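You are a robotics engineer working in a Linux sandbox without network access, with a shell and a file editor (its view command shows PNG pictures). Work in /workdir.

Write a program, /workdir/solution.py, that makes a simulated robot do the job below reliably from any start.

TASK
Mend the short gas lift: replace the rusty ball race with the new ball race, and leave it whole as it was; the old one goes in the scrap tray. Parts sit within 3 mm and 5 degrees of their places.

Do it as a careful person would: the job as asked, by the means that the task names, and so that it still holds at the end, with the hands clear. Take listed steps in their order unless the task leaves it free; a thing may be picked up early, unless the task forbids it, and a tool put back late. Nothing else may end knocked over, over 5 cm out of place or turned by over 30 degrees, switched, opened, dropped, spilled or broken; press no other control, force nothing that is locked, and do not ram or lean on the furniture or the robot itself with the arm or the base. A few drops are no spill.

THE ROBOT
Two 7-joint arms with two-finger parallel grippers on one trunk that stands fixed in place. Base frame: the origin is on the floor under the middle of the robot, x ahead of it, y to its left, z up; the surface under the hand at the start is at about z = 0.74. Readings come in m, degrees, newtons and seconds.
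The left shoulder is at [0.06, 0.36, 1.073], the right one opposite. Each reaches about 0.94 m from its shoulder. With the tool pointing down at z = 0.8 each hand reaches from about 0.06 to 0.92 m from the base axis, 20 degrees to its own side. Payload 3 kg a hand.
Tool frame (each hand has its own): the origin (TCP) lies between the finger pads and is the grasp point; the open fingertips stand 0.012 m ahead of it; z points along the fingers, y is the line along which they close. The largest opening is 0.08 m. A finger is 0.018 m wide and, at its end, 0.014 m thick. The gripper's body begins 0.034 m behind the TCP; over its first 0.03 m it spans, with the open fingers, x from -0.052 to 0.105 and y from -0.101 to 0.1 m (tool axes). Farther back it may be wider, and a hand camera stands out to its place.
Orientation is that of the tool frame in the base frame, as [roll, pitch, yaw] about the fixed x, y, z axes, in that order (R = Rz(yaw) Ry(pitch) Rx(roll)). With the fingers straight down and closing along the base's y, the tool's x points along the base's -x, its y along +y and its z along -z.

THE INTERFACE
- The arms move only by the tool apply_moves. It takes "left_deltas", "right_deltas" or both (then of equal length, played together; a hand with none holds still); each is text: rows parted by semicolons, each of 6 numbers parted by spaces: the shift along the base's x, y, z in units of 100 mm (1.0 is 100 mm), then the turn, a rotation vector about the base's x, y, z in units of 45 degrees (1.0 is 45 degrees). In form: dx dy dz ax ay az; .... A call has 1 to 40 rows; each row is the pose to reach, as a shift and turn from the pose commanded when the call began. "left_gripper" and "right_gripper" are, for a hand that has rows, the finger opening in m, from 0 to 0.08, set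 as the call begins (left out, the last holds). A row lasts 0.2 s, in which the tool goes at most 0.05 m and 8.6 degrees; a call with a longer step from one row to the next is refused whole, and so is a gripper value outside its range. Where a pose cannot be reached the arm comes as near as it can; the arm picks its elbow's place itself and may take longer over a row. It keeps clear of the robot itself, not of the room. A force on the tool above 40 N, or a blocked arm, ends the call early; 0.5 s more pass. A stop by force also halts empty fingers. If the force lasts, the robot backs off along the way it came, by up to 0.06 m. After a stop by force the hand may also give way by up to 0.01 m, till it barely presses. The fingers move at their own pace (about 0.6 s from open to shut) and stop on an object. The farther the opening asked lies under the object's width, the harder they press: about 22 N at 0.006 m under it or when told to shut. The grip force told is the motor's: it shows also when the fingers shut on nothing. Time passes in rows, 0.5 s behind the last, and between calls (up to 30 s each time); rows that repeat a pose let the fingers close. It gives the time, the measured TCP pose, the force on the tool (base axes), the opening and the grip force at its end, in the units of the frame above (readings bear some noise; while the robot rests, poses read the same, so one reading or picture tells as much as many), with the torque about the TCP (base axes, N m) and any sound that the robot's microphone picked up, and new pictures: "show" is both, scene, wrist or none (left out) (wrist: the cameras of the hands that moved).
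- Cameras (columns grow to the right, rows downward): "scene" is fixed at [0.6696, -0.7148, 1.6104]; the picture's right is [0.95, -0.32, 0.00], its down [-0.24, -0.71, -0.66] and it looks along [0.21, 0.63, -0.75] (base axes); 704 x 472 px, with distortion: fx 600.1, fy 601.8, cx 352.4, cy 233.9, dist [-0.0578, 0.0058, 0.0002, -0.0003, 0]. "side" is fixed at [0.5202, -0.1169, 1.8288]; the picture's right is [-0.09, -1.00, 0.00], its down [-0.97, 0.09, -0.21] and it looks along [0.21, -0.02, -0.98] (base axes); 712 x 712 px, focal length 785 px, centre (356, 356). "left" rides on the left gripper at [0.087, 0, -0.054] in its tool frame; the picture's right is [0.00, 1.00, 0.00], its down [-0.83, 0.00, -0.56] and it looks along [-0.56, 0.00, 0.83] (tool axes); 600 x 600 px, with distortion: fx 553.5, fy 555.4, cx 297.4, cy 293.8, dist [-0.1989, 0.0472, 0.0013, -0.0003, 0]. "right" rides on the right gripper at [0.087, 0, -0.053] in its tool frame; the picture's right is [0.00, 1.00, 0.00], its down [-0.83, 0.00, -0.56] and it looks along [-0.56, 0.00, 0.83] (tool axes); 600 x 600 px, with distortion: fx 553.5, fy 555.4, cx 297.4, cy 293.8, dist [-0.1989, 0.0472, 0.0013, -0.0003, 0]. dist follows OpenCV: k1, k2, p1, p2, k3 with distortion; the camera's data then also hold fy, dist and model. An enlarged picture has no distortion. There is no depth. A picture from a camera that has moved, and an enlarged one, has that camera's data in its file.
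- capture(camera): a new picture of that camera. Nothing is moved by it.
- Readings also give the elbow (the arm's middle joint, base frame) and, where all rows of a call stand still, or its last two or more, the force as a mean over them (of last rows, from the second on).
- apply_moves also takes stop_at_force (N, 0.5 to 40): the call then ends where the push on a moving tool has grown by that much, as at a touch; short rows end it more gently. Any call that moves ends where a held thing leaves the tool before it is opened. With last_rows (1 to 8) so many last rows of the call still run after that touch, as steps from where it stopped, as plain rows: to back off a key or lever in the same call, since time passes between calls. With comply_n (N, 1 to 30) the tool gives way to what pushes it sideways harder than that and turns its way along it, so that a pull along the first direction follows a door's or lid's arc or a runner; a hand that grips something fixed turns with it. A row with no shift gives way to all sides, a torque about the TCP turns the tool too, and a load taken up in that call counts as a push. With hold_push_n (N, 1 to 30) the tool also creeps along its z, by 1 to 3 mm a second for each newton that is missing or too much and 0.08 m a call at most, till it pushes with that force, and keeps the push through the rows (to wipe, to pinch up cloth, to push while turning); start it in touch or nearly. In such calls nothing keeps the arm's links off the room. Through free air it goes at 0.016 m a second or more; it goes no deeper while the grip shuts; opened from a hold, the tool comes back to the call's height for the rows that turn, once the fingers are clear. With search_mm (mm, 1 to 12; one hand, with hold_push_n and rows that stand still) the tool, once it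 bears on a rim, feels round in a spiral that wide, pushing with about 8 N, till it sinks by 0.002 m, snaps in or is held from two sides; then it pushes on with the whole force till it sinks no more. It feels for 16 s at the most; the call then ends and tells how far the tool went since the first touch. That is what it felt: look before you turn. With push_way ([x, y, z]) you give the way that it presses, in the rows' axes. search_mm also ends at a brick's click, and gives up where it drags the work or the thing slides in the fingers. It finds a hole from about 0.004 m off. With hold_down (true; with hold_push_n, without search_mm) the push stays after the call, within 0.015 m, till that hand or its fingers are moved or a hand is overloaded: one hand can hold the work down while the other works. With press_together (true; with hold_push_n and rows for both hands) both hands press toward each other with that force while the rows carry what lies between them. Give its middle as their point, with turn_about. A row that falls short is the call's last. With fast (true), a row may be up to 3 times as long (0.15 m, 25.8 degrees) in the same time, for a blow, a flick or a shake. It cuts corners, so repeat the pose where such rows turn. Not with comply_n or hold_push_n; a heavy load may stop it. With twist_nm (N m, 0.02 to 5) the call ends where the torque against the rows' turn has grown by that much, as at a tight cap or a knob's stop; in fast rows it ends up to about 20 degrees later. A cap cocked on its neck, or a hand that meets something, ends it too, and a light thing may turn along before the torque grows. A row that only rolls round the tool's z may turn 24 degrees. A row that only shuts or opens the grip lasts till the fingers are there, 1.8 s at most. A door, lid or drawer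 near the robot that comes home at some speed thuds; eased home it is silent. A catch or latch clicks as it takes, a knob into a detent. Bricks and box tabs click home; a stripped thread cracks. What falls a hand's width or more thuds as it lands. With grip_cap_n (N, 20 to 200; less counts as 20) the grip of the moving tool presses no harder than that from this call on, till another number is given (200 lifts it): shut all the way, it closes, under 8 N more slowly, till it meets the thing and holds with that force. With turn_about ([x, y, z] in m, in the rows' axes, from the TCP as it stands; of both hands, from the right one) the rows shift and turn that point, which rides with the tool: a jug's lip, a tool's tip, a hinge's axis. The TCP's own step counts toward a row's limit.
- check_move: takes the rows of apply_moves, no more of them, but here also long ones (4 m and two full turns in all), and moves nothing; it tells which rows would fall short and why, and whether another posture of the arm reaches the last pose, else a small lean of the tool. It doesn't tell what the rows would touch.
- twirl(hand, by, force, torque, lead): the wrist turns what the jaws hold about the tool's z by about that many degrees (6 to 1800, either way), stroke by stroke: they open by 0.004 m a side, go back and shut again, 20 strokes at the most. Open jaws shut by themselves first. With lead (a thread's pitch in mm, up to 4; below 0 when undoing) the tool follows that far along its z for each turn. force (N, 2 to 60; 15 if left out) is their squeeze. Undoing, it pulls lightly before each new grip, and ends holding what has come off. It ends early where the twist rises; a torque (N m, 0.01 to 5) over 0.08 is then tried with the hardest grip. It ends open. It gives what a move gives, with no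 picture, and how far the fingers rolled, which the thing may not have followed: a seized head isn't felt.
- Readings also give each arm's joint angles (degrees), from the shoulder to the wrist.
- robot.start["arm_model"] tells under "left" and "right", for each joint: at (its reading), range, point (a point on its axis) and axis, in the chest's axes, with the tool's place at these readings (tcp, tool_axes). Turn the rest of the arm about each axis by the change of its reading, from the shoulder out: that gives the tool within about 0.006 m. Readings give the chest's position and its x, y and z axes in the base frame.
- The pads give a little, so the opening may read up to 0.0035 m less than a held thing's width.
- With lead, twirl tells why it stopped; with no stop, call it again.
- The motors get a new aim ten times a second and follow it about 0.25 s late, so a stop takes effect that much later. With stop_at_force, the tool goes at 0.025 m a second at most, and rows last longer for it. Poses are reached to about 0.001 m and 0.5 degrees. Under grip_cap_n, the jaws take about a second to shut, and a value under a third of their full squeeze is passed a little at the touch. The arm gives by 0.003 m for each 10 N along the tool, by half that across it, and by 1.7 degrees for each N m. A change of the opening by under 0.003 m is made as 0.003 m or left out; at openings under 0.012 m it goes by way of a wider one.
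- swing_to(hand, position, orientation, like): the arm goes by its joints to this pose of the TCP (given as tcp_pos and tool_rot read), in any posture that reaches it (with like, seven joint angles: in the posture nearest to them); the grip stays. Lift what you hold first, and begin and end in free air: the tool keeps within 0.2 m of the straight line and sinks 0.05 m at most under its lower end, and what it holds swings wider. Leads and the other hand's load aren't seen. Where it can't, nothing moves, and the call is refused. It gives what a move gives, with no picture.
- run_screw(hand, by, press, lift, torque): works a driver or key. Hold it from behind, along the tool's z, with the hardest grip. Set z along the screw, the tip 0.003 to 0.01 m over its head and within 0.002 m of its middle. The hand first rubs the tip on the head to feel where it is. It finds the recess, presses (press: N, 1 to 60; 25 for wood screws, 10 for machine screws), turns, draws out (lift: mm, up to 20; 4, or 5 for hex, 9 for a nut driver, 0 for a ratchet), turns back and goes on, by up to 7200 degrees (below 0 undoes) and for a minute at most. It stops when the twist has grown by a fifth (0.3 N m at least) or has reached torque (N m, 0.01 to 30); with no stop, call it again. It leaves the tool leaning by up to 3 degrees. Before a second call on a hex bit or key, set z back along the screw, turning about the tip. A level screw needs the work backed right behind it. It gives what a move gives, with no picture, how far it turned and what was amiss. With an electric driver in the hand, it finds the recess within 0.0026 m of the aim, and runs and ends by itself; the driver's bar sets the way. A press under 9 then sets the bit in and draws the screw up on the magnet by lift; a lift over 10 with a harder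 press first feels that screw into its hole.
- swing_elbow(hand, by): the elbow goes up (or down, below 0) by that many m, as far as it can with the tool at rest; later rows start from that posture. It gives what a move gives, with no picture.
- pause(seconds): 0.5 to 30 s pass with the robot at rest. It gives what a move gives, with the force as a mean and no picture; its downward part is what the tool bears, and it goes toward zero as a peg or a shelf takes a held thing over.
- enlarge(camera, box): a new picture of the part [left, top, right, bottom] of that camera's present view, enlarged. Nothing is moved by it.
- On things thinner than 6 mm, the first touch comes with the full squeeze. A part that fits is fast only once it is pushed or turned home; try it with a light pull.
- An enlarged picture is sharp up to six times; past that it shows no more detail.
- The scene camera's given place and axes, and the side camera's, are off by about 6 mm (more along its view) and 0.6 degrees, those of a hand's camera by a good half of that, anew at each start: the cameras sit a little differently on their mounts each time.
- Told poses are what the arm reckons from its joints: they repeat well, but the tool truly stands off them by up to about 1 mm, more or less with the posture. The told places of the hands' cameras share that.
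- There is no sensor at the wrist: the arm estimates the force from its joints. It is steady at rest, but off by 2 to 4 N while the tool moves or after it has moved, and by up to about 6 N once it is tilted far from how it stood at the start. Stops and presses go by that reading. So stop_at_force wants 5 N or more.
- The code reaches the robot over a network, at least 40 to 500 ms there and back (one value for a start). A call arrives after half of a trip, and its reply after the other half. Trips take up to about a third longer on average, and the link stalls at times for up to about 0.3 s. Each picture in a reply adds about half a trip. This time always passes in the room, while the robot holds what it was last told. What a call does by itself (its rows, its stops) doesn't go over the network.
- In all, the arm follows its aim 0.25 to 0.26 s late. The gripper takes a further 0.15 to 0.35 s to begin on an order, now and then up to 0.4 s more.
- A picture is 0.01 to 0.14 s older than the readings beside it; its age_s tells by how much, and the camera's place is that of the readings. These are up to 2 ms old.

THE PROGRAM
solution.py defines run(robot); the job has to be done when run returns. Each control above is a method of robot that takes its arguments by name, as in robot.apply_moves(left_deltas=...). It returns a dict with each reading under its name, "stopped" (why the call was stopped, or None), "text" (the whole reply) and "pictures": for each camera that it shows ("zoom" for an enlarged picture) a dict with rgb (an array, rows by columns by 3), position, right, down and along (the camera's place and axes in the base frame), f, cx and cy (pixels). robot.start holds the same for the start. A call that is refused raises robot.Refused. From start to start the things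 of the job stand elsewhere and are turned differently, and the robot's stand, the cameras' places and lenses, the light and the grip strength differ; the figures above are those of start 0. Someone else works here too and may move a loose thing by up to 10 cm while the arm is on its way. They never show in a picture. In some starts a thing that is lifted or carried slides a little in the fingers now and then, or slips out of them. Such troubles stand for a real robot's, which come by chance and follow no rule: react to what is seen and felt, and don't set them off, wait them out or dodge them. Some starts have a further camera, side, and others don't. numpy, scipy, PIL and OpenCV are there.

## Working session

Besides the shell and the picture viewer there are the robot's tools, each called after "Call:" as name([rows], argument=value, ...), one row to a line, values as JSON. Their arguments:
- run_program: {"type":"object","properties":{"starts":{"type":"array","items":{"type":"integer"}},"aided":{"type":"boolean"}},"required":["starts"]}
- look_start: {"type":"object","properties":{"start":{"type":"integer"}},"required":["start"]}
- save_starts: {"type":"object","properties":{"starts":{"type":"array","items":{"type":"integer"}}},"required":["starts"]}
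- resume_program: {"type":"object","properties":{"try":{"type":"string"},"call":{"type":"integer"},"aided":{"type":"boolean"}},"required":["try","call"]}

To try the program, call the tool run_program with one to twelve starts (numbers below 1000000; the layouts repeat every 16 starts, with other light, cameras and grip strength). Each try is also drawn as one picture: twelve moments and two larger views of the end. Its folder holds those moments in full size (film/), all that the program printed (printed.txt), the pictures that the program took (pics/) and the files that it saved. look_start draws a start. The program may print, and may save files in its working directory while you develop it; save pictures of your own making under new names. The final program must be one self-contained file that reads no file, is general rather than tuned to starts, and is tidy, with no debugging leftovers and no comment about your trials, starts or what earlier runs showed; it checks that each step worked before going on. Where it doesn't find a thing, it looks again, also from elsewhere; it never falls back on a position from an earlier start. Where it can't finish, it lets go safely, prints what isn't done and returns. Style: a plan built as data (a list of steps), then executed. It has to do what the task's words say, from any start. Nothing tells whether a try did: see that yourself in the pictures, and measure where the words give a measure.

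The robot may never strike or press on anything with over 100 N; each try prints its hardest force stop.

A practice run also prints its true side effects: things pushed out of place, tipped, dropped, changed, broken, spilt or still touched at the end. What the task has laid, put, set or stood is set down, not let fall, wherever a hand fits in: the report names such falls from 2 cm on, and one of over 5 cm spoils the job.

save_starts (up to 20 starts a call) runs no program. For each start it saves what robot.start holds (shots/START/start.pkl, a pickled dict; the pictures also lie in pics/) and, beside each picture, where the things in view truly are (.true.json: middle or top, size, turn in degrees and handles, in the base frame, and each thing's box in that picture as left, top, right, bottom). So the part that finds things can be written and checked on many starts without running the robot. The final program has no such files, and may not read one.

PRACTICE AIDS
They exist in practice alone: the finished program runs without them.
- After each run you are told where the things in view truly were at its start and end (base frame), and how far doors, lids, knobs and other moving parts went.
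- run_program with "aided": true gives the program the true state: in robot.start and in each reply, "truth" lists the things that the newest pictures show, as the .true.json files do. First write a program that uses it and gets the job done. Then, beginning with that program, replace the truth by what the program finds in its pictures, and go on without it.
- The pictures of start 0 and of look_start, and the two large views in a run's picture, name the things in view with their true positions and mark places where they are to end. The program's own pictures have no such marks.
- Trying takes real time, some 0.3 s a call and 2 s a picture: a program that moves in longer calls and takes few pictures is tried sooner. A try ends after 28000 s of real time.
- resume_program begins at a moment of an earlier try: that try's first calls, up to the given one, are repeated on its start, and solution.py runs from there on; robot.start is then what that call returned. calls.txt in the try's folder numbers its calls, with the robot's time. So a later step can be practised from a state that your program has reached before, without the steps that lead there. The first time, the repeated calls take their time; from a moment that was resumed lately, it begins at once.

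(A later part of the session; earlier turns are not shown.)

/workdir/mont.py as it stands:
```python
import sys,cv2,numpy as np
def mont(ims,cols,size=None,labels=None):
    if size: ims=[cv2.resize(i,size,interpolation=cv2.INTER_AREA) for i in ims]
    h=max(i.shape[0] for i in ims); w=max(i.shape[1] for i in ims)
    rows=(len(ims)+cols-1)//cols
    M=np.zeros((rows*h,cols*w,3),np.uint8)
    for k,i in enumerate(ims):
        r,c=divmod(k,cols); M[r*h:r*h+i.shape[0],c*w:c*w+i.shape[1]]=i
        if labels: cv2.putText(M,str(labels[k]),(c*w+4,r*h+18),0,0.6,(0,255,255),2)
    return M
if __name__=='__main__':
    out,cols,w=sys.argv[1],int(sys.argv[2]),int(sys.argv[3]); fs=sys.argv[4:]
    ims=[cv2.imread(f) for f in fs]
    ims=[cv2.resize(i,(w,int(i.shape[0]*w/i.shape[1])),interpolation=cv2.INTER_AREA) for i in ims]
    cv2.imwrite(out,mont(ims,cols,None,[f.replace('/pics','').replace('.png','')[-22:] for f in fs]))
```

View /workdir/v/a.png

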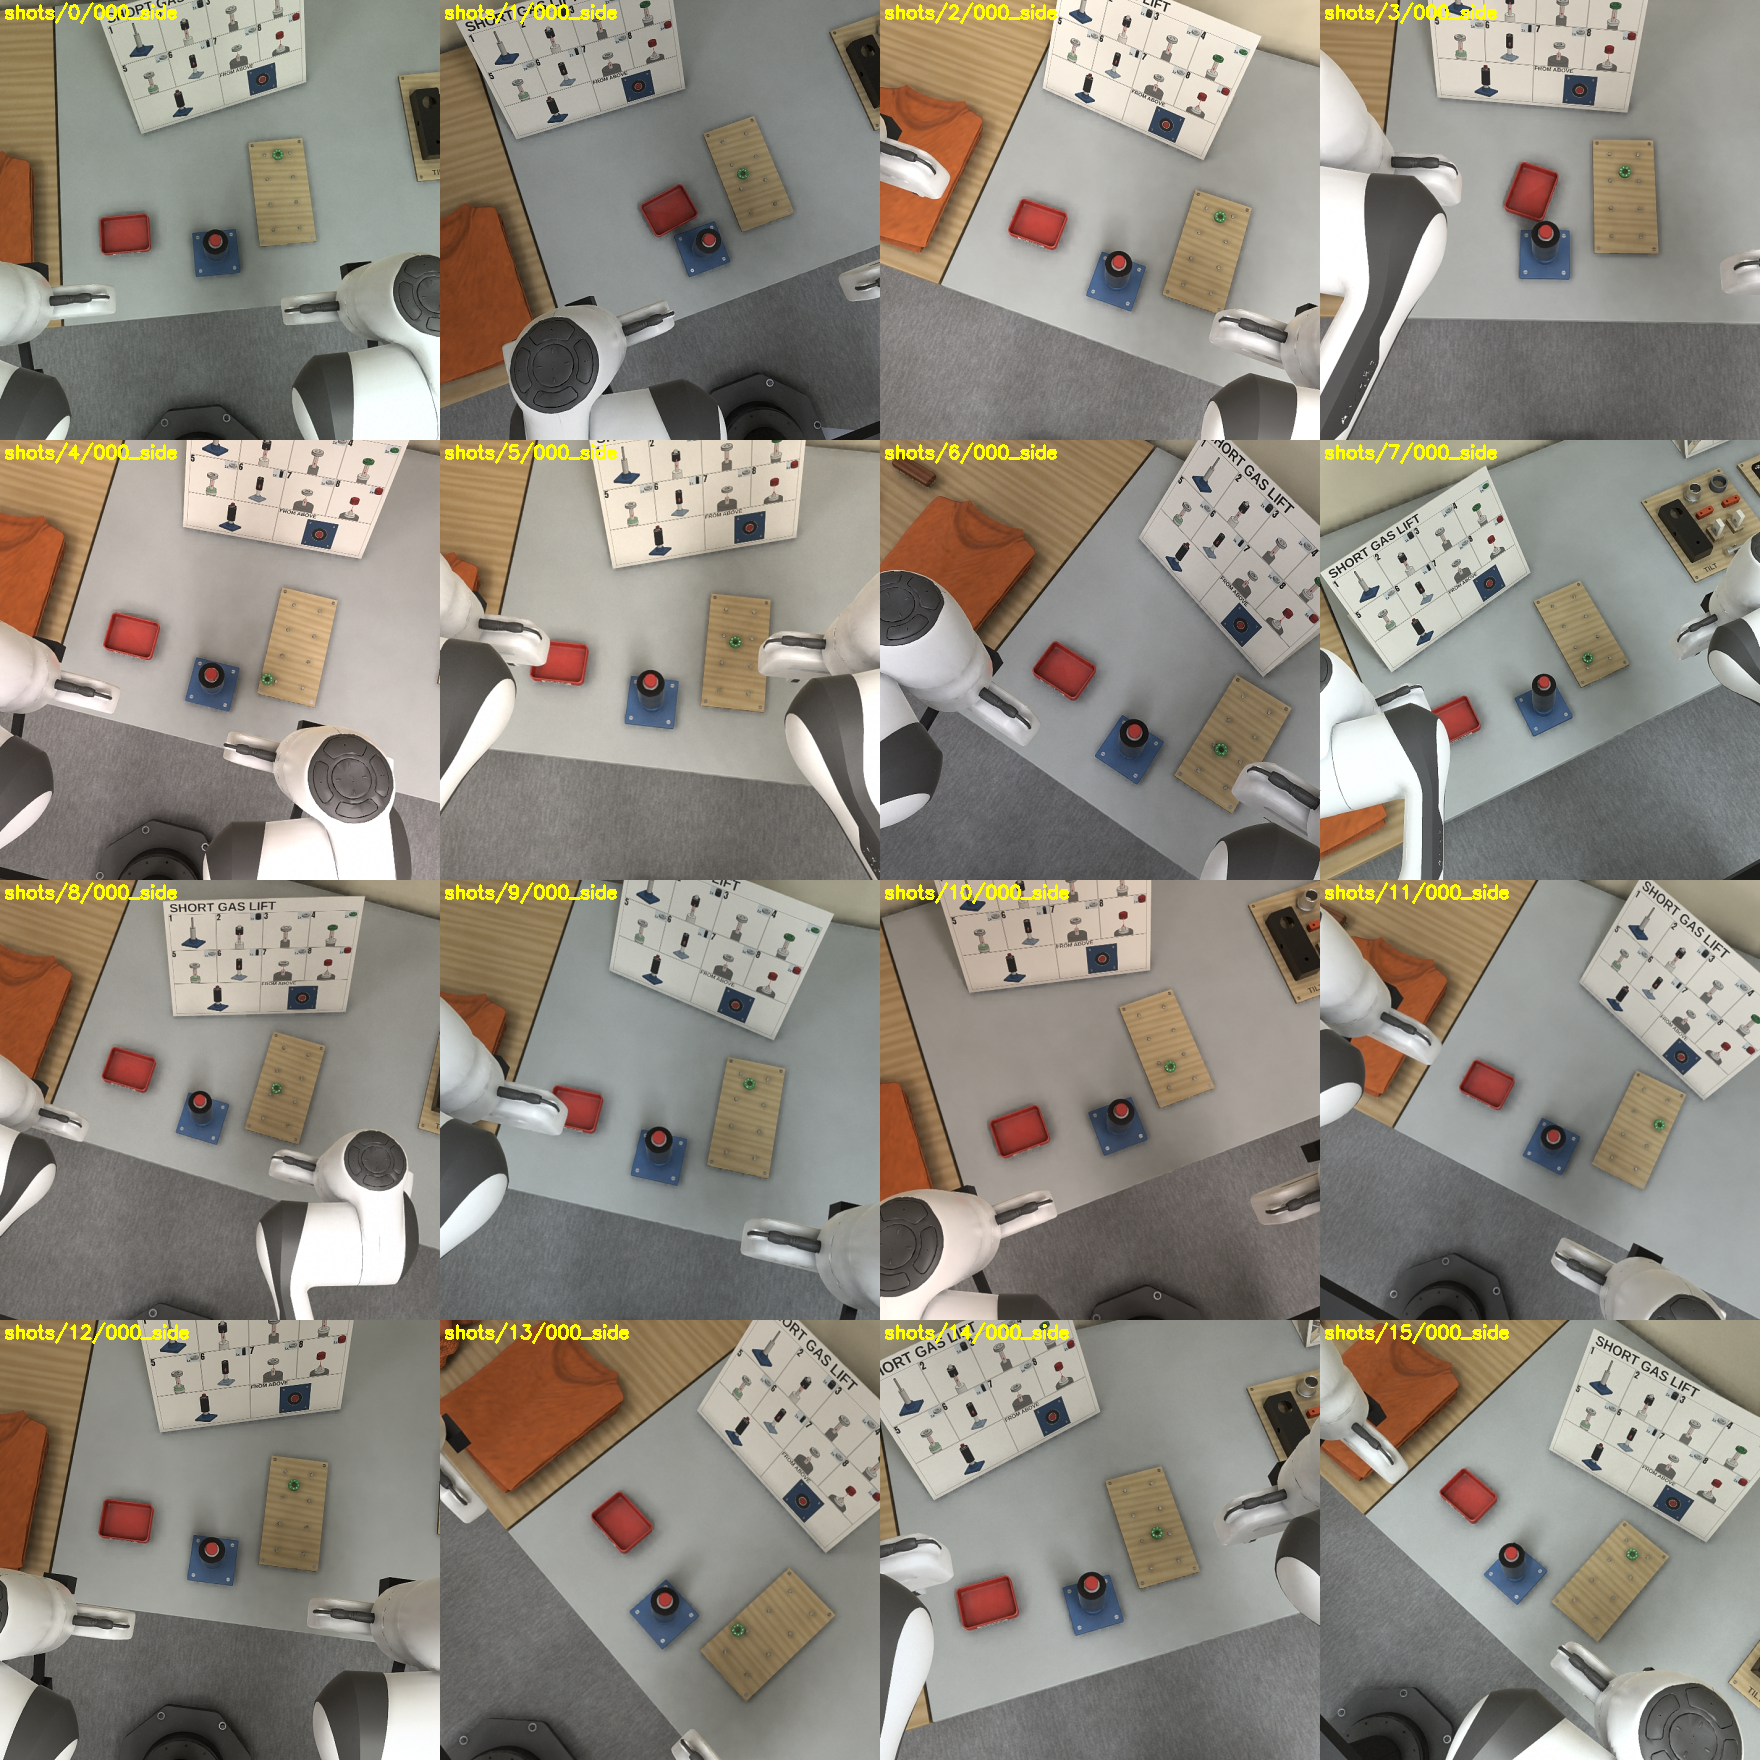

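View /workdir/v/b.png

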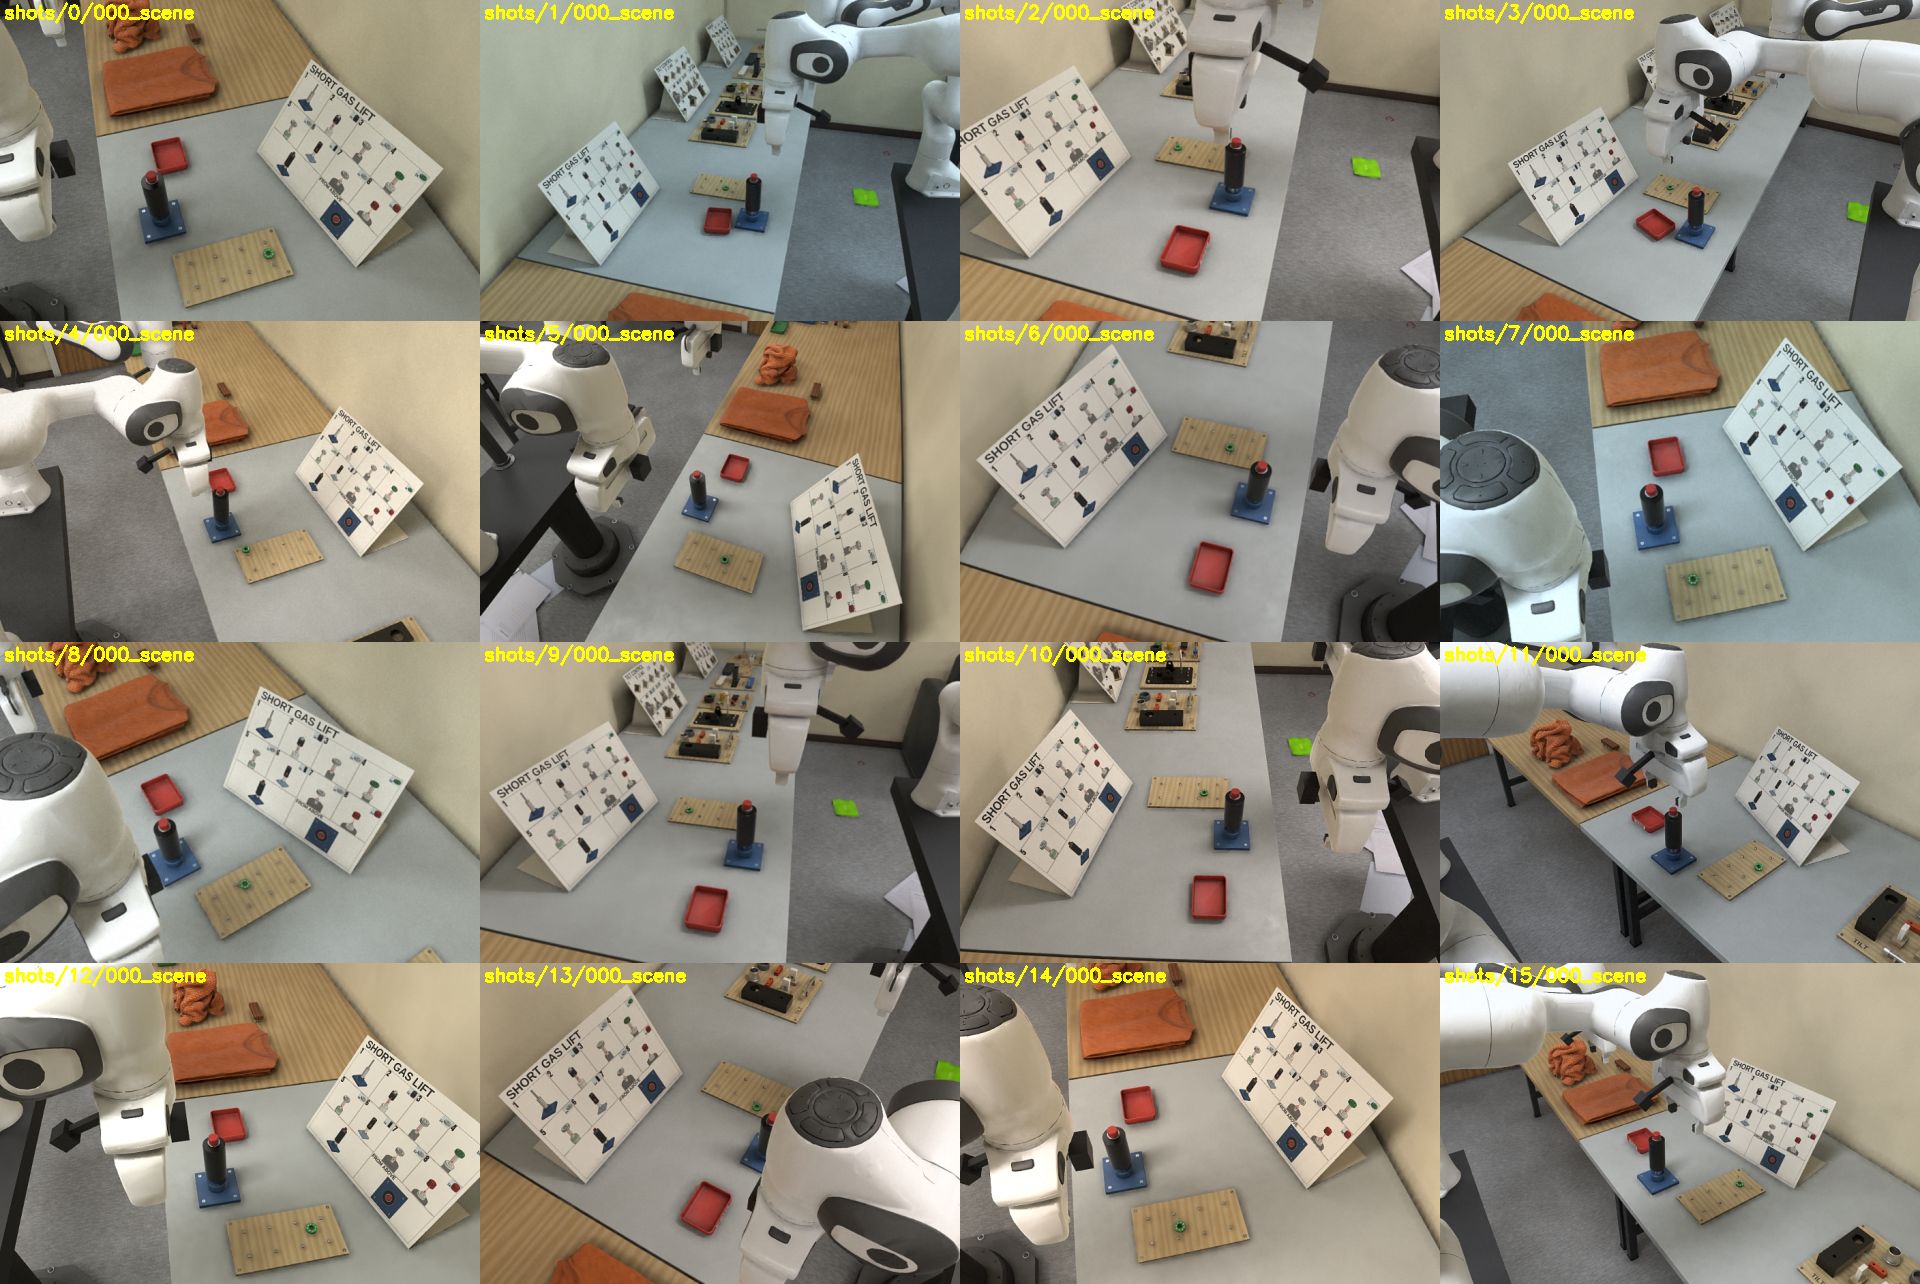

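```bash
cd /workdir; cat > lib0.py <<'E'
import numpy as np, cv2, pickle, json
from scipy.spatial.transform import Rotation as Rot

def R_of(rpy): return Rot.from_euler('xyz', rpy, degrees=True)
def down(yaw=0, tilt=0):
    return Rot.from_euler('z', yaw, degrees=True)*Rot.from_euler('y', tilt, degrees=True)*R_of([180,0,180])
class Arm:
    def __init__(s, robot, side):
        s.robot=robot; s.side=side; s.r=robot.start
        s.p=np.array(robot.start[side+'_tcp_pos']); s.R=R_of(robot.start[side+'_tool_rot'])
    def get(s,k): return np.array(s.r[s.side+'_'+k])
    def go(s,p=None,R=None,grip=None,step=0.04,hold=0,**kw):
        p=s.p if p is None else np.array(p,float); R=s.R if R is None else R
        d=p-s.p; rv=(R*s.R.inv()).as_rotvec(degrees=True)
        n=max(1,int(np.ceil(max(np.linalg.norm(d)/step,np.linalg.norm(rv)/8))))
        fr=[(i+1)/n for i in range(n)]+[1]*hold
        rows='; '.join(' '.join('%.5f'%v for v in np.r_[d*f*10,rv*f/45]) for f in fr)
        a={s.side+'_deltas':rows}
        if grip is not None: a[s.side+'_gripper']=grip
        s.r=s.robot.apply_moves(**a,**kw)
        s.p=p; s.R=R
        if s.r['stopped']:
            s.p=s.get('tcp_pos')
        print(s.side,'go',np.round(p,4),'->',s.get('tcp_pos'),s.get('tool_rot'),'F',s.get('contact_force'),'T',s.get('wrist_torque'),'w',s.get('grip_width'),s.get('finger_force'),s.r['stopped'],'t',s.r['t'])
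        return s.r
def proj(pic,P):
    d=np.array(P)-pic['position']; x=d@pic['right']/(d@pic['along']); y=d@pic['down']/(d@pic['along'])
    k=pic.get('dist',np.zeros(5)); r2=x*x+y*y; g=1+k[0]*r2+k[1]*r2*r2
    return np.array([pic['cx']+pic['f']*x*g,pic['cy']+pic.get('fy',pic['f'])*y*g])
def zoom(robot,cam,P,half):
    pic=robot.capture(camera=cam)['pictures'][cam]
    u,v=proj(pic,P)
    r=robot.enlarge(camera=cam,box=[int(u-half),int(v-half),int(u+half),int(v+half)])
    return r
def thing(r,name):
    t=r['truth']
    t=t if isinstance(t,list) else t['things']
    return [o for o in t if o['name']==name]
E
cat lib0.py > solution.py; cat >> solution.py <<'E'
def run(robot):
    print(robot.start['truth'])
    r=robot.enlarge(camera='scene',box=[370,80,660,400]); print(r['text']); print({k:v for k,v in r['pictures']['zoom'].items() if k!='rgb'}, r['pictures']['zoom']['rgb'].shape)
    robot.enlarge(camera='side',box=[160,0,340,180])
    robot.enlarge(camera='side',box=[320,0,500,180])
    R=Arm(robot,'right')
    g=np.array([0.665,-0.125,0.92])
    r=R.go(g+[0,0,0.06],down(0)); print(r['text'])
    zoom(robot,'right',g,70)
    R.go(g+[-0.09,0,0.02],down(0,-45))
    zoom(robot,'right',g,90)
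    R.go(g+[-0.09,0,0.08],down(0,0))
    b=np.array([0.882,-0.292,0.752])
    R.go([b[0],b[1],1.0],down(0))
    R.go(b+[0,0,0.06],down(0))
    zoom(robot,'right',b,70)
    R.go(b+[-0.09,0,0.08],down(0))
    zoom(robot,'right',b+[-0.07,0,0],70)
    R.go(b+[-0.09,0,0.25],down(0))
E
```

```text
(no output)
```

Call:
run_program(starts=[0], aided=true)

```text
start 0: the program ran to its end; ended at 17 s after 18 calls; force stops 0; side effects: none; picture: runs/002_start0/film.png
truly, at the start (base frame, m): ball race middle [0.882, -0.292, 0.752], turned 151.0 degrees; outer tube middle [0.665, -0.125, 0.852], turned -90.0 degrees; thrust washer middle [0.665, -0.125, 0.908], turned -90.0 degrees; retaining cap middle [0.665, -0.125, 0.92], turned -90.0 degrees; scrap tray top [0.725, 0.075, 0.744], turned -90.0 degrees
truly, at the end (base frame, m): ball race middle [0.882, -0.292, 0.752], turned 151.0 degrees; outer tube middle [0.665, -0.125, 0.852], turned -90.0 degrees; thrust washer middle [0.665, -0.125, 0.908], turned -90.0 degrees; retaining cap middle [0.665, -0.125, 0.92], turned -90.0 degrees; scrap tray top [0.725, 0.075, 0.744], turned -90.0 degrees; leaflet middle [1.108, -0.157, 0.873], turned -77.0 degrees; scrap tray middle [0.725, 0.075, 0.753], turned -90.0 degrees
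908], 'size': [0.027, 0.027, 0.007], 'yaw': -90.0, 'tilt': 0, 'foot_top_z': [0.905, 0.912]}, {'name': 'retaining cap', 'centre': [0.665, -0.125, 0.92], 'size': [0.022, 0.022, 0.015], 'yaw': -90.0, 'tilt': 0, 'foot_top_z': [0.913, 0.928]}, {'name': 'scrap tray', 'top': [0.725, 0.075, 0.744], 'size': [0.1, 0.076], 'yaw': -90.0}]
1.45 times; it has an f, cx and cy of its own
{'position': array([ 0.6696, -0.7148,  1.6104]), 'right': array([ 0.949 , -0.3153,  0.    ]), 'down': array([-0.2366, -0.712 , -0.6611]), 'along': array([ 0.2084,  0.6274, -0.7503]), 'f': 873.0, 'cx': 170.1, 'cy': 227.7, 'age_s': 0.072} (474, 704, 3)
right go [ 0.665 -0.125  0.98 ] -> [ 0.6643 -0.1244  0.9796] [-1.799e+02 -1.000e-01 -1.798e+02] F [-0.8  1.7  0.3] T [-0.07 -0.13  0.08] w 0.0801 0.1 None t 2.6
t: 2.6
left_tcp_pos: [0.5542, 0.1115, 1.1627]
left_tool_rot: [-180.0, 0.1, 180.0]
left_contact_force: [-0.6, 0.0, 2.3]
left_wrist_torque: [0.07, -0.01, -0.06]
left_grip_width: 0.0801
left_finger_force: 0.0
left_joint angles: [21.2, -1.7, 5.4, 107.0, 0.1, 74.7, 26.6]
left_elbow: [0.1249, 0.3261, 1.3912]
right_tcp_pos: [0.6643, -0.1244, 0.9796]
right_tool_rot: [-179.9, -0.1, -179.8]
right_contact_force: [-0.8, 1.7, 0.3]
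right_wrist_torque: [-0.07, -0.13, 0.08]
right_grip_width: 0.0801
right_finger_force: 0.1
right_joint angles: [10.6, 22.9, 12.0, 101.5, -5.7, 56.3, 24.7]
right_elbow: [0.2508, -0.3072, 1.333]
right joints allow a turn about the tool's z of: [100.0, -260.0]
chest position: [-0.0003, -0.0, 1.0731]
chest axes: [[1.0, 0.0, 0.0002], [0.0, 1.0, 0.0001], [-0.0002, -0.0001, 1.0]]
right go [ 0.575 -0.125  0.94 ] -> [ 0.5743 -0.1252  0.9405] [179.8  45.  179.9] F [-0.2  2.  -1.1] T [-0.05 -0.08  0.17] w 0.0801 0.1 None t 6.0
right go [ 0.575 -0.125  1.   ] -> [ 0.5746 -0.1253  1.0004] [-1.799e+02 -1.000e-01 -1.799e+02] F [-1.8  1.  -0.4] T [-0.03 -0.06 -0.11] w 0.0801 0.0 None t 8.2
right go [ 0.882 -0.292  1.   ] -> [ 0.85   -0.2762  0.9999] [ 1.799e+02  1.000e-01 -1.798e+02] F [0.  1.2 0. ] T [-0.26 -0.15  0.33] w 0.0801 0.1 None t 11.3
right go [ 0.882 -0.292  0.812] -> [ 0.8497 -0.2758  0.8116] [-180.     0.2 -179.9] F [-1.3  1.2 -0.8] T [-0.02 -0.03 -0.08] w 0.0801 0.0 None t 13.3
right go [ 0.792 -0.292  0.832] -> [ 0.76   -0.2758  0.8319] [ 180.     0.3 -179.8] F [-0.1  1.3  0. ] T [-0.04  0.    0.17] w 0.0801 0.1 None t 15.1
right go [ 0.792 -0.292  1.002] -> [ 0.7603 -0.276   1.0028] [-179.9    0.3 -179.7] F [ 0.1  0.9 -0.6] T [-0.21 -0.04  0.01] w 0.0801 0.1 None t 17.1
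```

```bash
cd /workdir; ls runs/002_start0 runs/002_start0/*/; cat runs/002_start0/calls.txt | cut -c1-250; cat runs/002_start0/printed.txt | head -8 | cut -c1-600
```

```text
runs/002_start0:
calls.txt
film
film.png
pics
printed.txt
solution.py

runs/002_start0/film/:
00_0s.png
01_0s.png
02_6s.png
03_6s.png
04_6s.png
05_11s.png
06_11s.png
07_17s.png
08_17s.png
09_17s.png
10_17s.png
11_17s.png

runs/002_start0/pics/:
000_left.json
000_left.png
000_right.json
000_right.png
000_scene.json
000_scene.png
000_side.json
000_side.png
001_zoom.json
001_zoom.png
002_zoom.json
002_zoom.png
003_zoom.json
003_zoom.png
005_right.json
005_right.png
006_zoom.json
006_zoom.png
009_right.json
009_right.png
010_zoom.json
010_zoom.png
015_right.json
015_right.png
016_zoom.json
016_zoom.png
018_right.json
018_right.png
019_zoom.json
019_zoom.png
1 0.1 s enlarge
2 0.3 s enlarge
3 0.5 s enlarge
4 2.6 s apply_moves
5 2.7 s capture
6 2.9 s enlarge
7 6.0 s apply_moves
8 6.1 s capture
9 6.3 s enlarge
10 8.2 s apply_moves
11 11.3 s apply_moves
12 13.3 s apply_moves
13 13.4 s capture
14 13.6 s enlarge
15 15.1 s apply_moves
16 15.2 s capture
17 15.4 s enlarge
18 17.1 s apply_moves
[{'name': 'ball race', 'centre': [0.882, -0.292, 0.752], 'size': [0.026, 0.026, 0.008], 'yaw': 151.0, 'tilt': 0, 'foot_top_z': [0.748, 0.756]}, {'name': 'outer tube', 'centre': [0.665, -0.125, 0.852], 'size': [0.05, 0.05, 0.106], 'yaw': -90.0, 'tilt': 0, 'foot_top_z': [0.799, 0.905]}, {'name': 'thrust washer', 'centre': [0.665, -0.125, 0.908], 'size': [0.027, 0.027, 0.007], 'yaw': -90.0, 'tilt': 0, 'foot_top_z': [0.905, 0.912]}, {'name': 'retaining cap', 'centre': [0.665, -0.125, 0.92], 'size': [0.022, 0.022, 0.015], 'yaw': -90.0, 'tilt': 0, 'foot_top_z': [0.913, 0.928]}, {'name': 'scrap tray'
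1.45 times; it has an f, cx and cy of its own
{'position': array([ 0.6696, -0.7148,  1.6104]), 'right': array([ 0.949 , -0.3153,  0.    ]), 'down': array([-0.2366, -0.712 , -0.6611]), 'along': array([ 0.2084,  0.6274, -0.7503]), 'f': 873.0, 'cx': 170.1, 'cy': 227.7, 'age_s': 0.072} (474, 704, 3)
right go [ 0.665 -0.125  0.98 ] -> [ 0.6643 -0.1244  0.9796] [-1.799e+02 -1.000e-01 -1.798e+02] F [-0.8  1.7  0.3] T [-0.07 -0.13  0.08] w 0.0801 0.1 None t 2.6
t: 2.6
left_tcp_pos: [0.5542, 0.1115, 1.1627]
left_tool_rot: [-180.0, 0.1, 180.0]
left_contact_force: [-0.6, 0.0, 2.3]
```

```bash
cd /workdir; P=runs/002_start0/pics; python3 mont.py v/a.png 2 712 $P/002_zoom.png $P/003_zoom.png;  python3 mont.py v/b.png 4 480 $P/005_right.png $P/009_right.png $P/015_right.png $P/018_right.png $P/006_zoom.png $P/010_zoom.png $P/016_zoom.png $P/019_zoom.png
```

```text
(no output)
```

View /workdir/v/a.png

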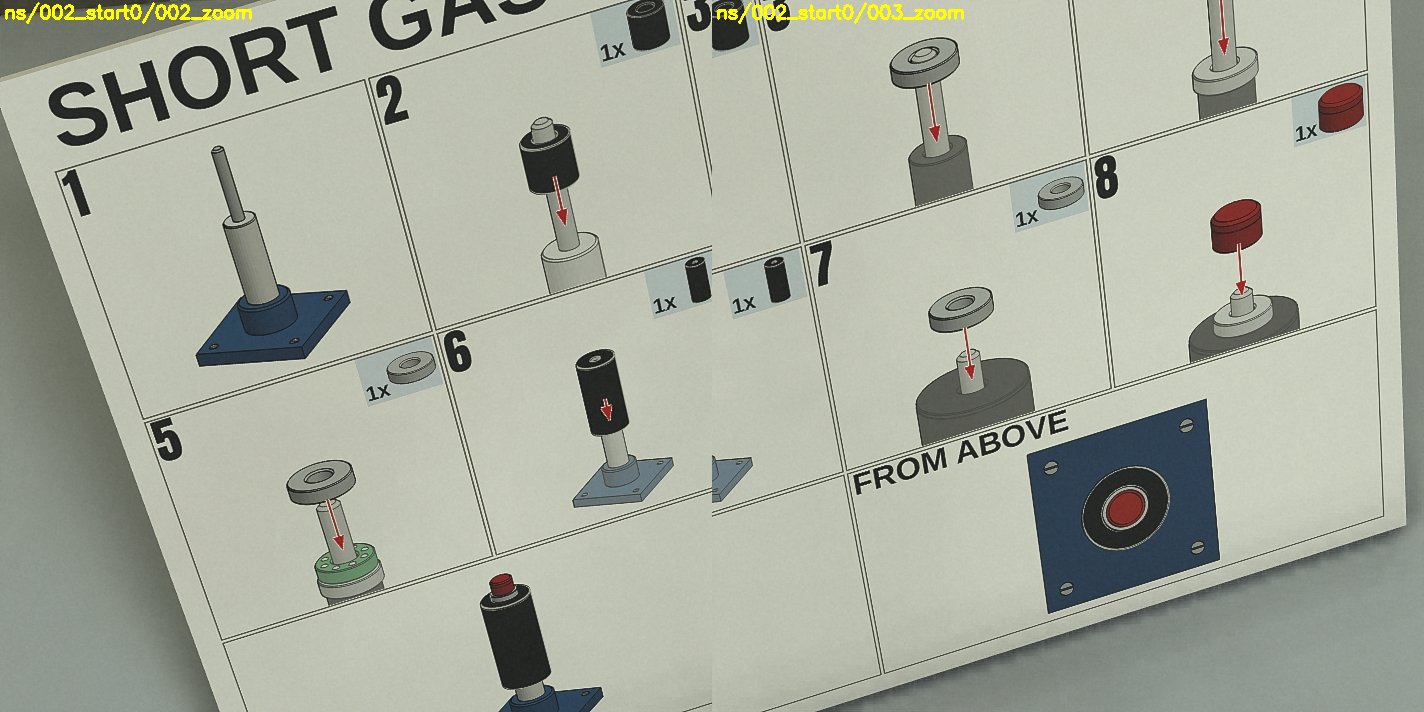

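View /workdir/v/b.png

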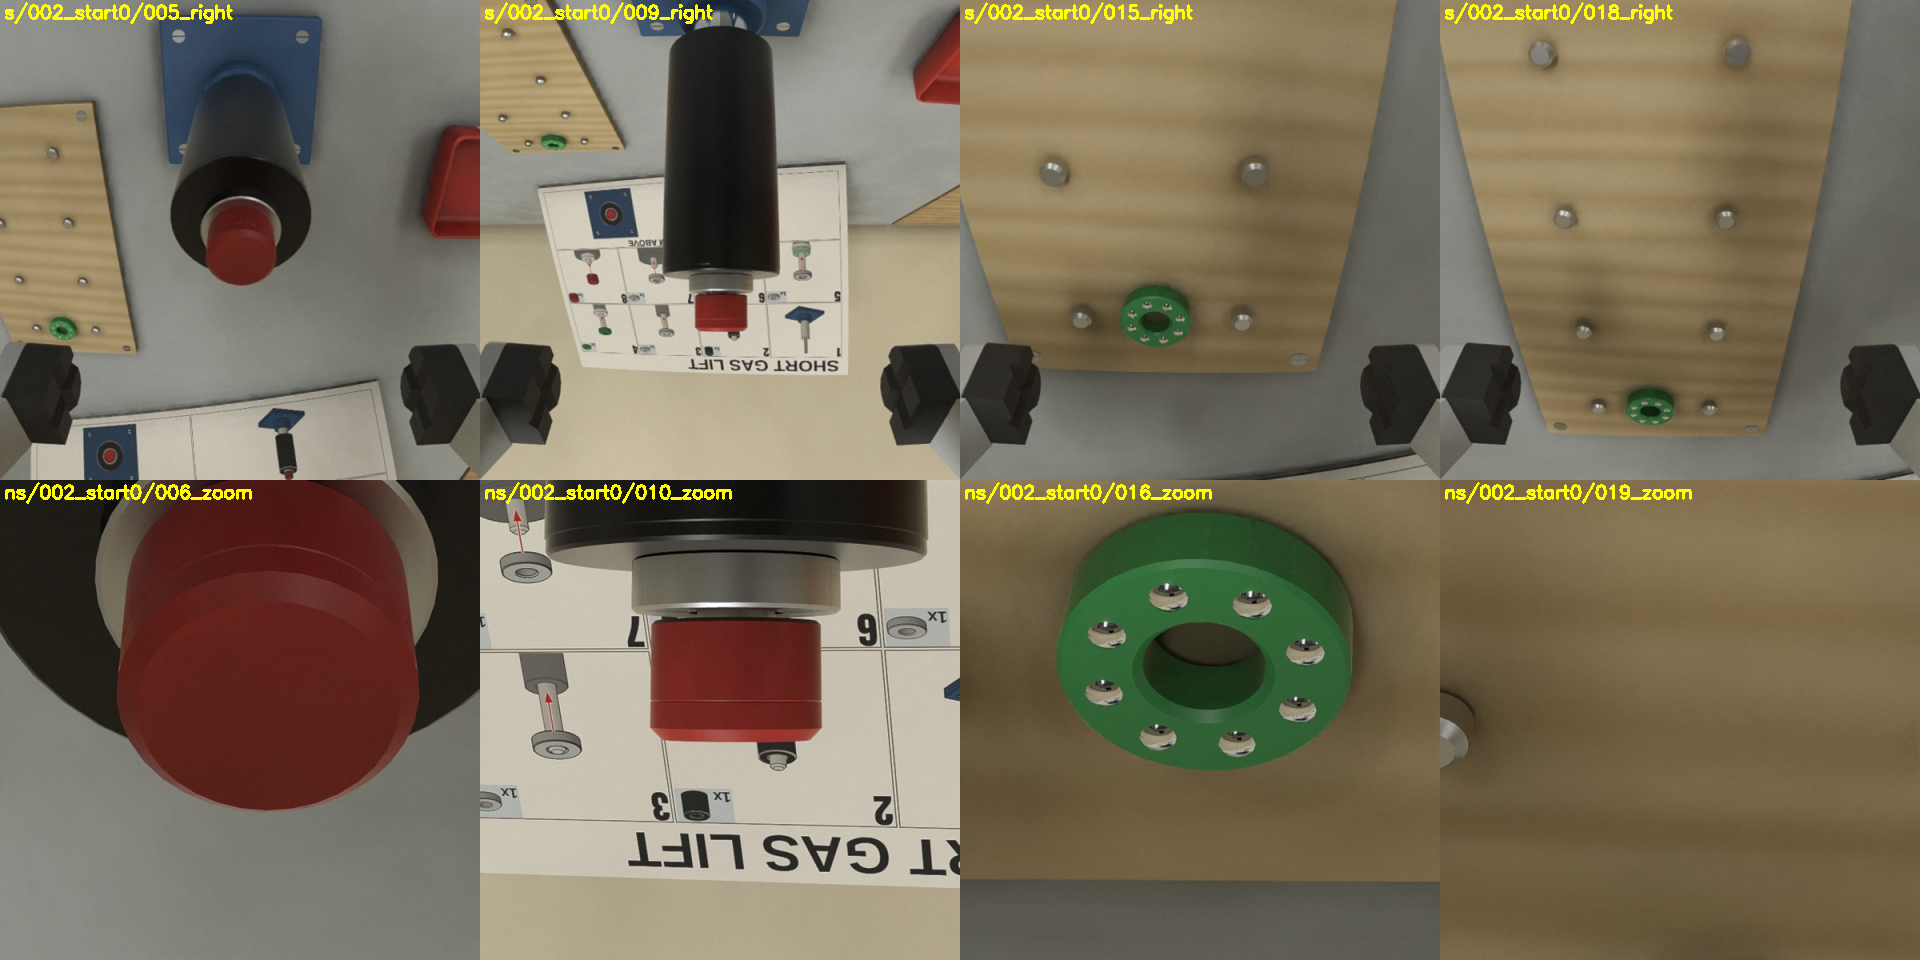

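```bash
cd /workdir; cat lib0.py > solution.py; cat >> solution.py <<'E'
def show(r):
    for o in (r['truth'] if 'truth' in r else []): print('    ',{k:v for k,v in o.items() if k!='box'})
def run(robot):
    R=Arm(robot,'right'); L=Arm(robot,'left')
    r=robot.check_move(right_deltas='3.635 0.098 -3.8 0 0 0'); print(r['text']); print({k:v for k,v in r.items() if k!='text'})
    g=np.array([0.665,-0.125,0.0])
    R.go(g+[0,0,1.0],down(0),grip=0.04)
    robot.enlarge(camera='right',box=[100,380,300,580])
    # left camera looks at the right fingers
    L.go([0.665,0.10,1.06],Rot.from_euler('z',-90,degrees=True)*down(0,-40))
    L.go([0.665,0.06,1.0])
    zoom(robot,'left',g+[0,0,1.0],70)
    L.go([0.665,0.06,0.93])
    R.go(g+[0,0,0.927],hold=2)
    zoom(robot,'left',g+[0,0,0.92],70)
    R.go(grip=0.0,hold=5)
    zoom(robot,'left',g+[0,0,0.92],70)
    zoom(robot,'right',g+[0,0,0.92],110)
    for k in range(8):
        R.go(R.p+[0,0,0.003],hold=2)
    R.go(R.p+[0,0,0.015],hold=2)
    show(zoom(robot,'left',g+[0,0,0.93],90))
    show(zoom(robot,'right',g+[0,0,0.93],150))
E
```

```text
(no output)
```

Call:
run_program(starts=[0], aided=true)

```text
start 0: the program crashed; ended at 13 s after 16 calls; force stops 0; side effects: gl cap is still touched; picture: runs/003_start0/film.png
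truly, at the start (base frame, m): ball race middle [0.882, -0.292, 0.752], turned 151.0 degrees; outer tube middle [0.665, -0.125, 0.852], turned -90.0 degrees; thrust washer middle [0.665, -0.125, 0.908], turned -90.0 degrees; retaining cap middle [0.665, -0.125, 0.92], turned -90.0 degrees; scrap tray top [0.725, 0.075, 0.744], turned -90.0 degrees
truly, at the end (base frame, m): ball race middle [0.882, -0.292, 0.752], turned 151.0 degrees; outer tube middle [0.665, -0.125, 0.852], turned -90.0 degrees; thrust washer middle [0.665, -0.125, 0.908], turned -90.0 degrees; retaining cap middle [0.665, -0.125, 0.92], turned -90.0 degrees; scrap tray top [0.725, 0.075, 0.744], turned -90.0 degrees; scrap tray middle [0.725, 0.075, 0.753], turned -90.0 degrees; folded orange t-shirt middle [0.777, 0.419, 0.769], turned -89.0 degrees; folded orange t-shirt middle [0.772, 0.422, 0.749], turned -91.0 degrees; leaflet middle [1.108, -0.157, 0.873], turned -77.0 degrees
ere)
{'stopped': None, 'right hand would fall short': 'row 1 (row 1: the arm is stretched; short by 0.032 m and 0.0 degrees; no clear posture reaches the last pose from here)', 'truth': [{'name': 'ball race', 'centre': [0.882, -0.292, 0.752], 'size': [0.026, 0.026, 0.008], 'yaw': 151.0, 'tilt': 0, 'foot_top_z': [0.748, 0.756]}, {'name': 'outer tube', 'centre': [0.665, -0.125, 0.852], 'size': [0.05, 0.05, 0.106], 'yaw': -90.0, 'tilt': 0, 'foot_top_z': [0.799, 0.905]}, {'name': 'thrust washer', 'centre': [0.665, -0.125, 0.908], 'size': [0.027, 0.027, 0.007], 'yaw': -90.0, 'tilt': 0, 'foot_top_z': [0.905, 0.912]}, {'name': 'retaining cap', 'centre': [0.665, -0.125, 0.92], 'size': [0.022, 0.022, 0.015], 'yaw': -90.0, 'tilt': 0, 'foot_top_z': [0.913, 0.928]}, {'name': 'scrap tray', 'top': [0.725, 0.075, 0.744], 'size':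 [0.1, 0.076], 'yaw': -90.0}], 'pictures': {}}
right go [ 0.665 -0.125  1.   ] -> [ 0.6647 -0.1244  0.9993] [-1.798e+02 -1.000e-01 -1.798e+02] F [0.  1.1 0.7] T [-0.11  0.09 -0.01] w 0.04 0.1 None t 2.1
left go [0.665 0.1   1.06 ] -> [0.6647 0.0998 1.0611] [-180.    40.2   89.9] F [2.8 0.9 2.9] T [-0.1   0.42 -0.55] w 0.0801 0.0 None t 5.5
left go [0.665 0.06  1.   ] -> [0.6645 0.0603 1.0005] [-180.    40.2   90.2] F [3.  0.7 1.4] T [-0.02  0.48 -0.49] w 0.0801 0.0 None t 6.6
left go [0.665 0.06  0.93 ] -> [0.6652 0.0601 0.9302] [-180.    40.3   90.2] F [0.5 1.9 2.2] T [-0.06  0.22 -0.36] w 0.0801 0.0 None t 8.0
right go [ 0.665 -0.125  0.927] -> [ 0.6652 -0.1248  0.927 ] [ 1.800e+02  1.000e-01 -1.798e+02] F [-0.3  0.8  0.1] T [-0.05 -0.01  0.03] w 0.04 0.0 None t 9.4
right go [ 0.665 -0.125  0.927] -> [ 0.6649 -0.1243  0.927 ] [ 1.800e+02  1.000e-01 -1.798e+02] F [-0.1  2.9 -0.1] T [ 0.   -0.27  0.13] w 0.0213 22.2 None t 12.0
Traceback (most recent call last):
  File "solution.py", line 56, in run
    zoom(robot,'right',g+[0,0,0.92],110)
    ~~~~^^^^^^^^^^^^^^^^^^^^^^^^^^^^^^^^
  File "solution.py", line 33, in zoom
    r=robot.enlarge(camera=cam,box=[int(u-half),int(v-half),int(u+half),int(v+half)])
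Refused: 609 is not a number from 0 to 600
```

```bash
cd /workdir; P=runs/003_start0/pics; ls $P | grep png; python3 mont.py v/b.png 3 600 $P/*zoom.png $P/01*right.png $P/00[1-9]_left.png
```

```text
000_left.png
000_right.png
000_scene.png
000_side.png
003_zoom.png
007_left.png
008_zoom.png
011_left.png
012_zoom.png
015_left.png
016_zoom.png
017_right.png
```

View /workdir/v/b.png

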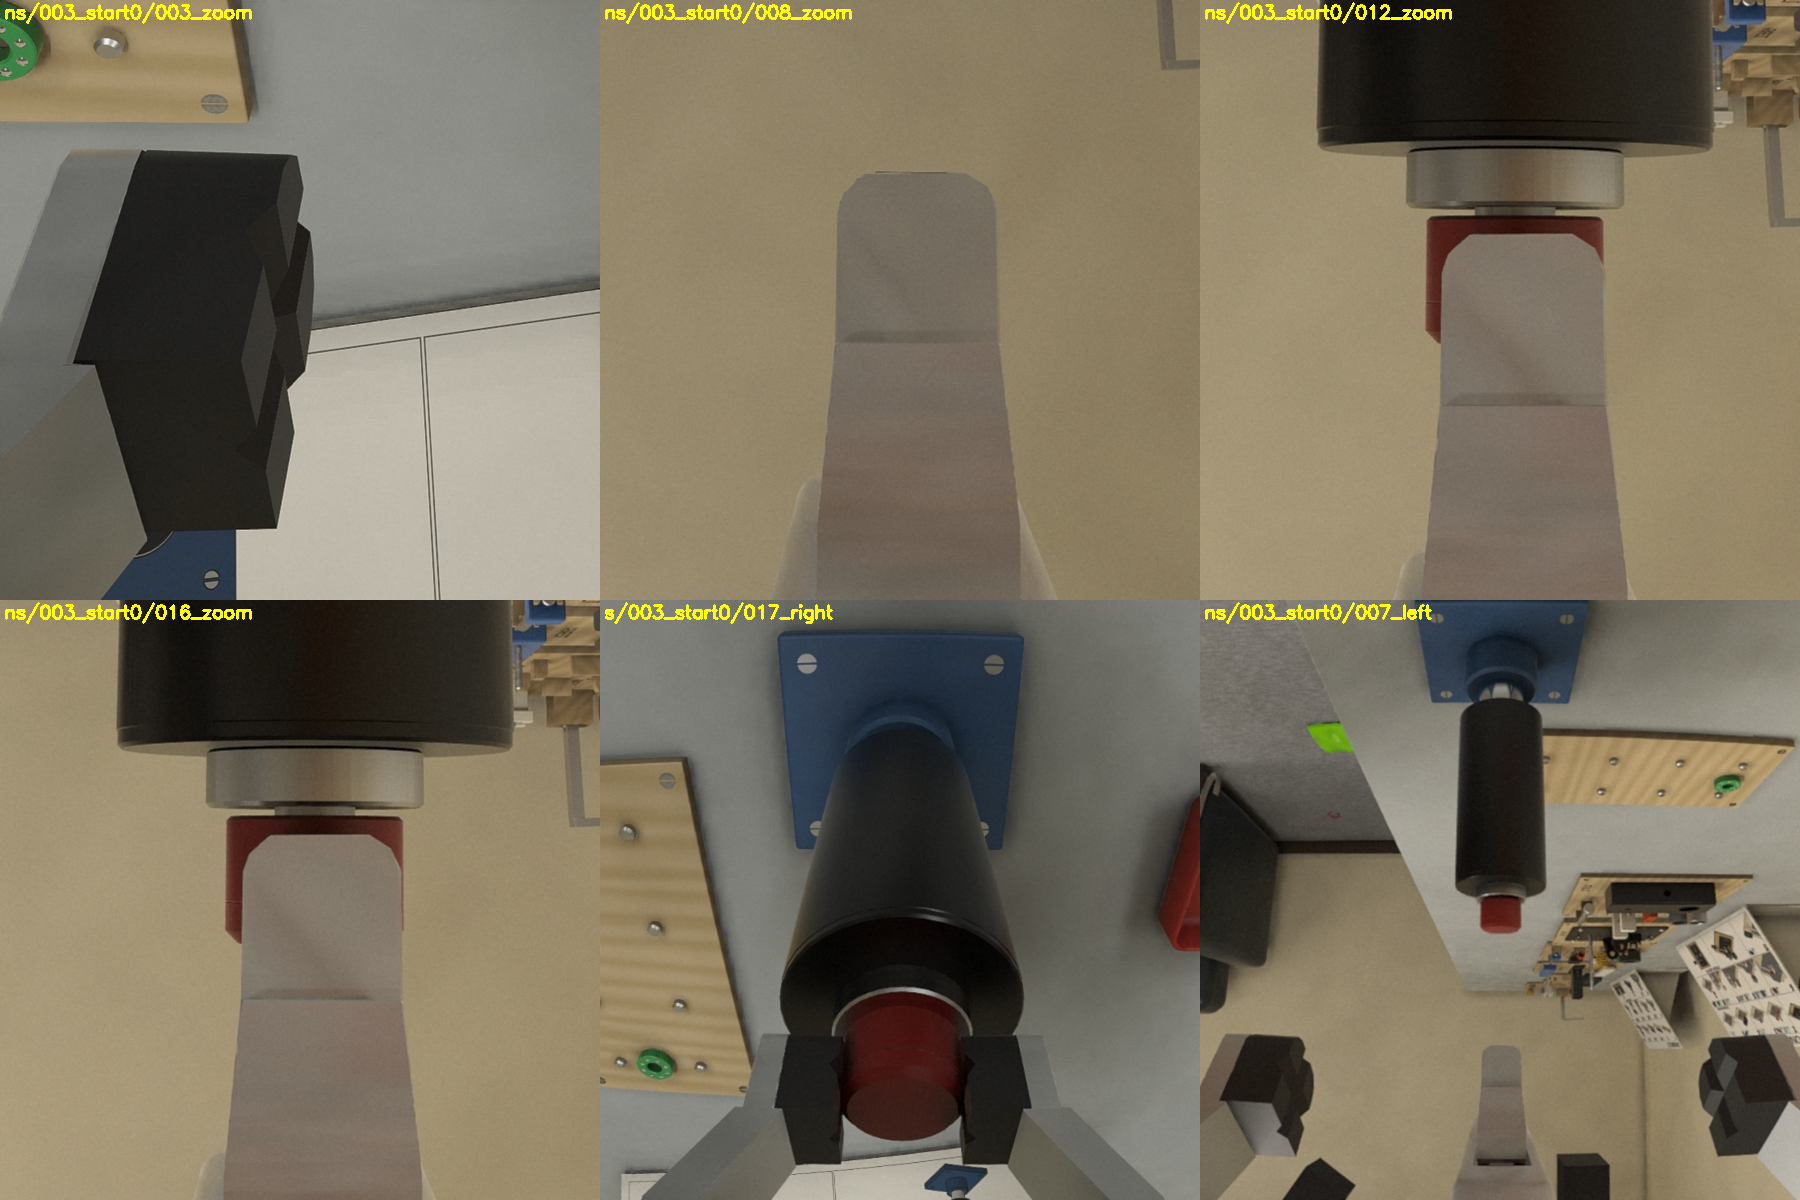

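```bash
cd /workdir; python3 - <<'E'
s=open('lib0.py').read()
s=s.replace("""    u,v=proj(pic,P)
""","""    u,v=proj(pic,P); H,W=pic['rgb'].shape[:2]
    u=np.clip(u,half,W-half); v=np.clip(v,half,H-half)
""")
s+='''
def show(r):
    for o in (r['truth'] if 'truth' in r else []): print('    ',{k:v for k,v in o.items() if k!='box'})
np.set_printoptions(suppress=True,linewidth=200)
'''
open('lib0.py','w').write(s)
E
cat lib0.py > solution.py; cat >> solution.py <<'E'
def run(robot):
    R=Arm(robot,'right'); L=Arm(robot,'left')
    g=np.array([0.665,-0.125,0.0])
    R.go(g+[0,0,1.0],down(0),grip=0.04)
    L.go([0.665,0.10,1.06],Rot.from_euler('z',-90,degrees=True)*down(0,-40))
    L.go([0.665,0.06,0.93])
    R.go(g+[0,0,0.927],hold=2)
    R.go(grip=0.0,hold=5)
    for k in range(8):
        r=R.go(R.p+[0,0,0.002],hold=2)
        print([l for l in r['text'].split('\n') if 'sound' in l or 'hear' in l])
    R.go(R.p+[0,0,0.015],hold=2)
    show(zoom(robot,'left',g+[0,0,0.93],90))
    show(zoom(robot,'right',g+[0,0,0.93],150))
    def park(p,ztcp):
        R.go([p[0],p[1],R.p[2]])
        R.go([p[0],p[1],ztcp+0.01])
        r=R.go([p[0],p[1],ztcp-0.004],stop_at_force=6,step=0.003); print(r['text'])
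        R.go(grip=float(R.get('grip_width'))+0.012,hold=3)
        R.go(R.p+[0,0,0.04])
        show(zoom(robot,'right',[p[0],p[1],0.745],100))
        R.go([p[0],p[1],0.98])
    park([0.66,-0.40],0.754)
    R.go(g+[0,0,0.98],grip=0.04)
    R.go(g+[0,0,0.918],hold=2)
    R.go(grip=0.0,hold=5)
    show(zoom(robot,'left',g+[0,0,0.92],70))
    R.go(g+[0,0,0.955],hold=2,step=0.01)
    show(zoom(robot,'left',g+[0,0,0.93],90))
    show(zoom(robot,'right',g+[0,0,0.93],150))
    park([0.72,-0.40],0.753)
    R.go(g+[0,0,0.98],grip=0.08)
    R.go(g+[0,0,0.895],hold=2)
    R.go(grip=0.0,hold=5)
    show(zoom(robot,'right',g+[0,0,0.90],200))
    R.go(g+[0,0,1.035],hold=2,step=0.015)
    show(zoom(robot,'left',g+[0,0,0.89],130))
    show(robot.capture(camera='right'))
    park([0.78,-0.42],0.836)
    R.go(g+[0,0,0.96],grip=0.04)
    show(zoom(robot,'right',g+[0,0,0.90],100))
    show(zoom(robot,'left',g+[0,0,0.89],90))
E
```

```text
(no output)
```

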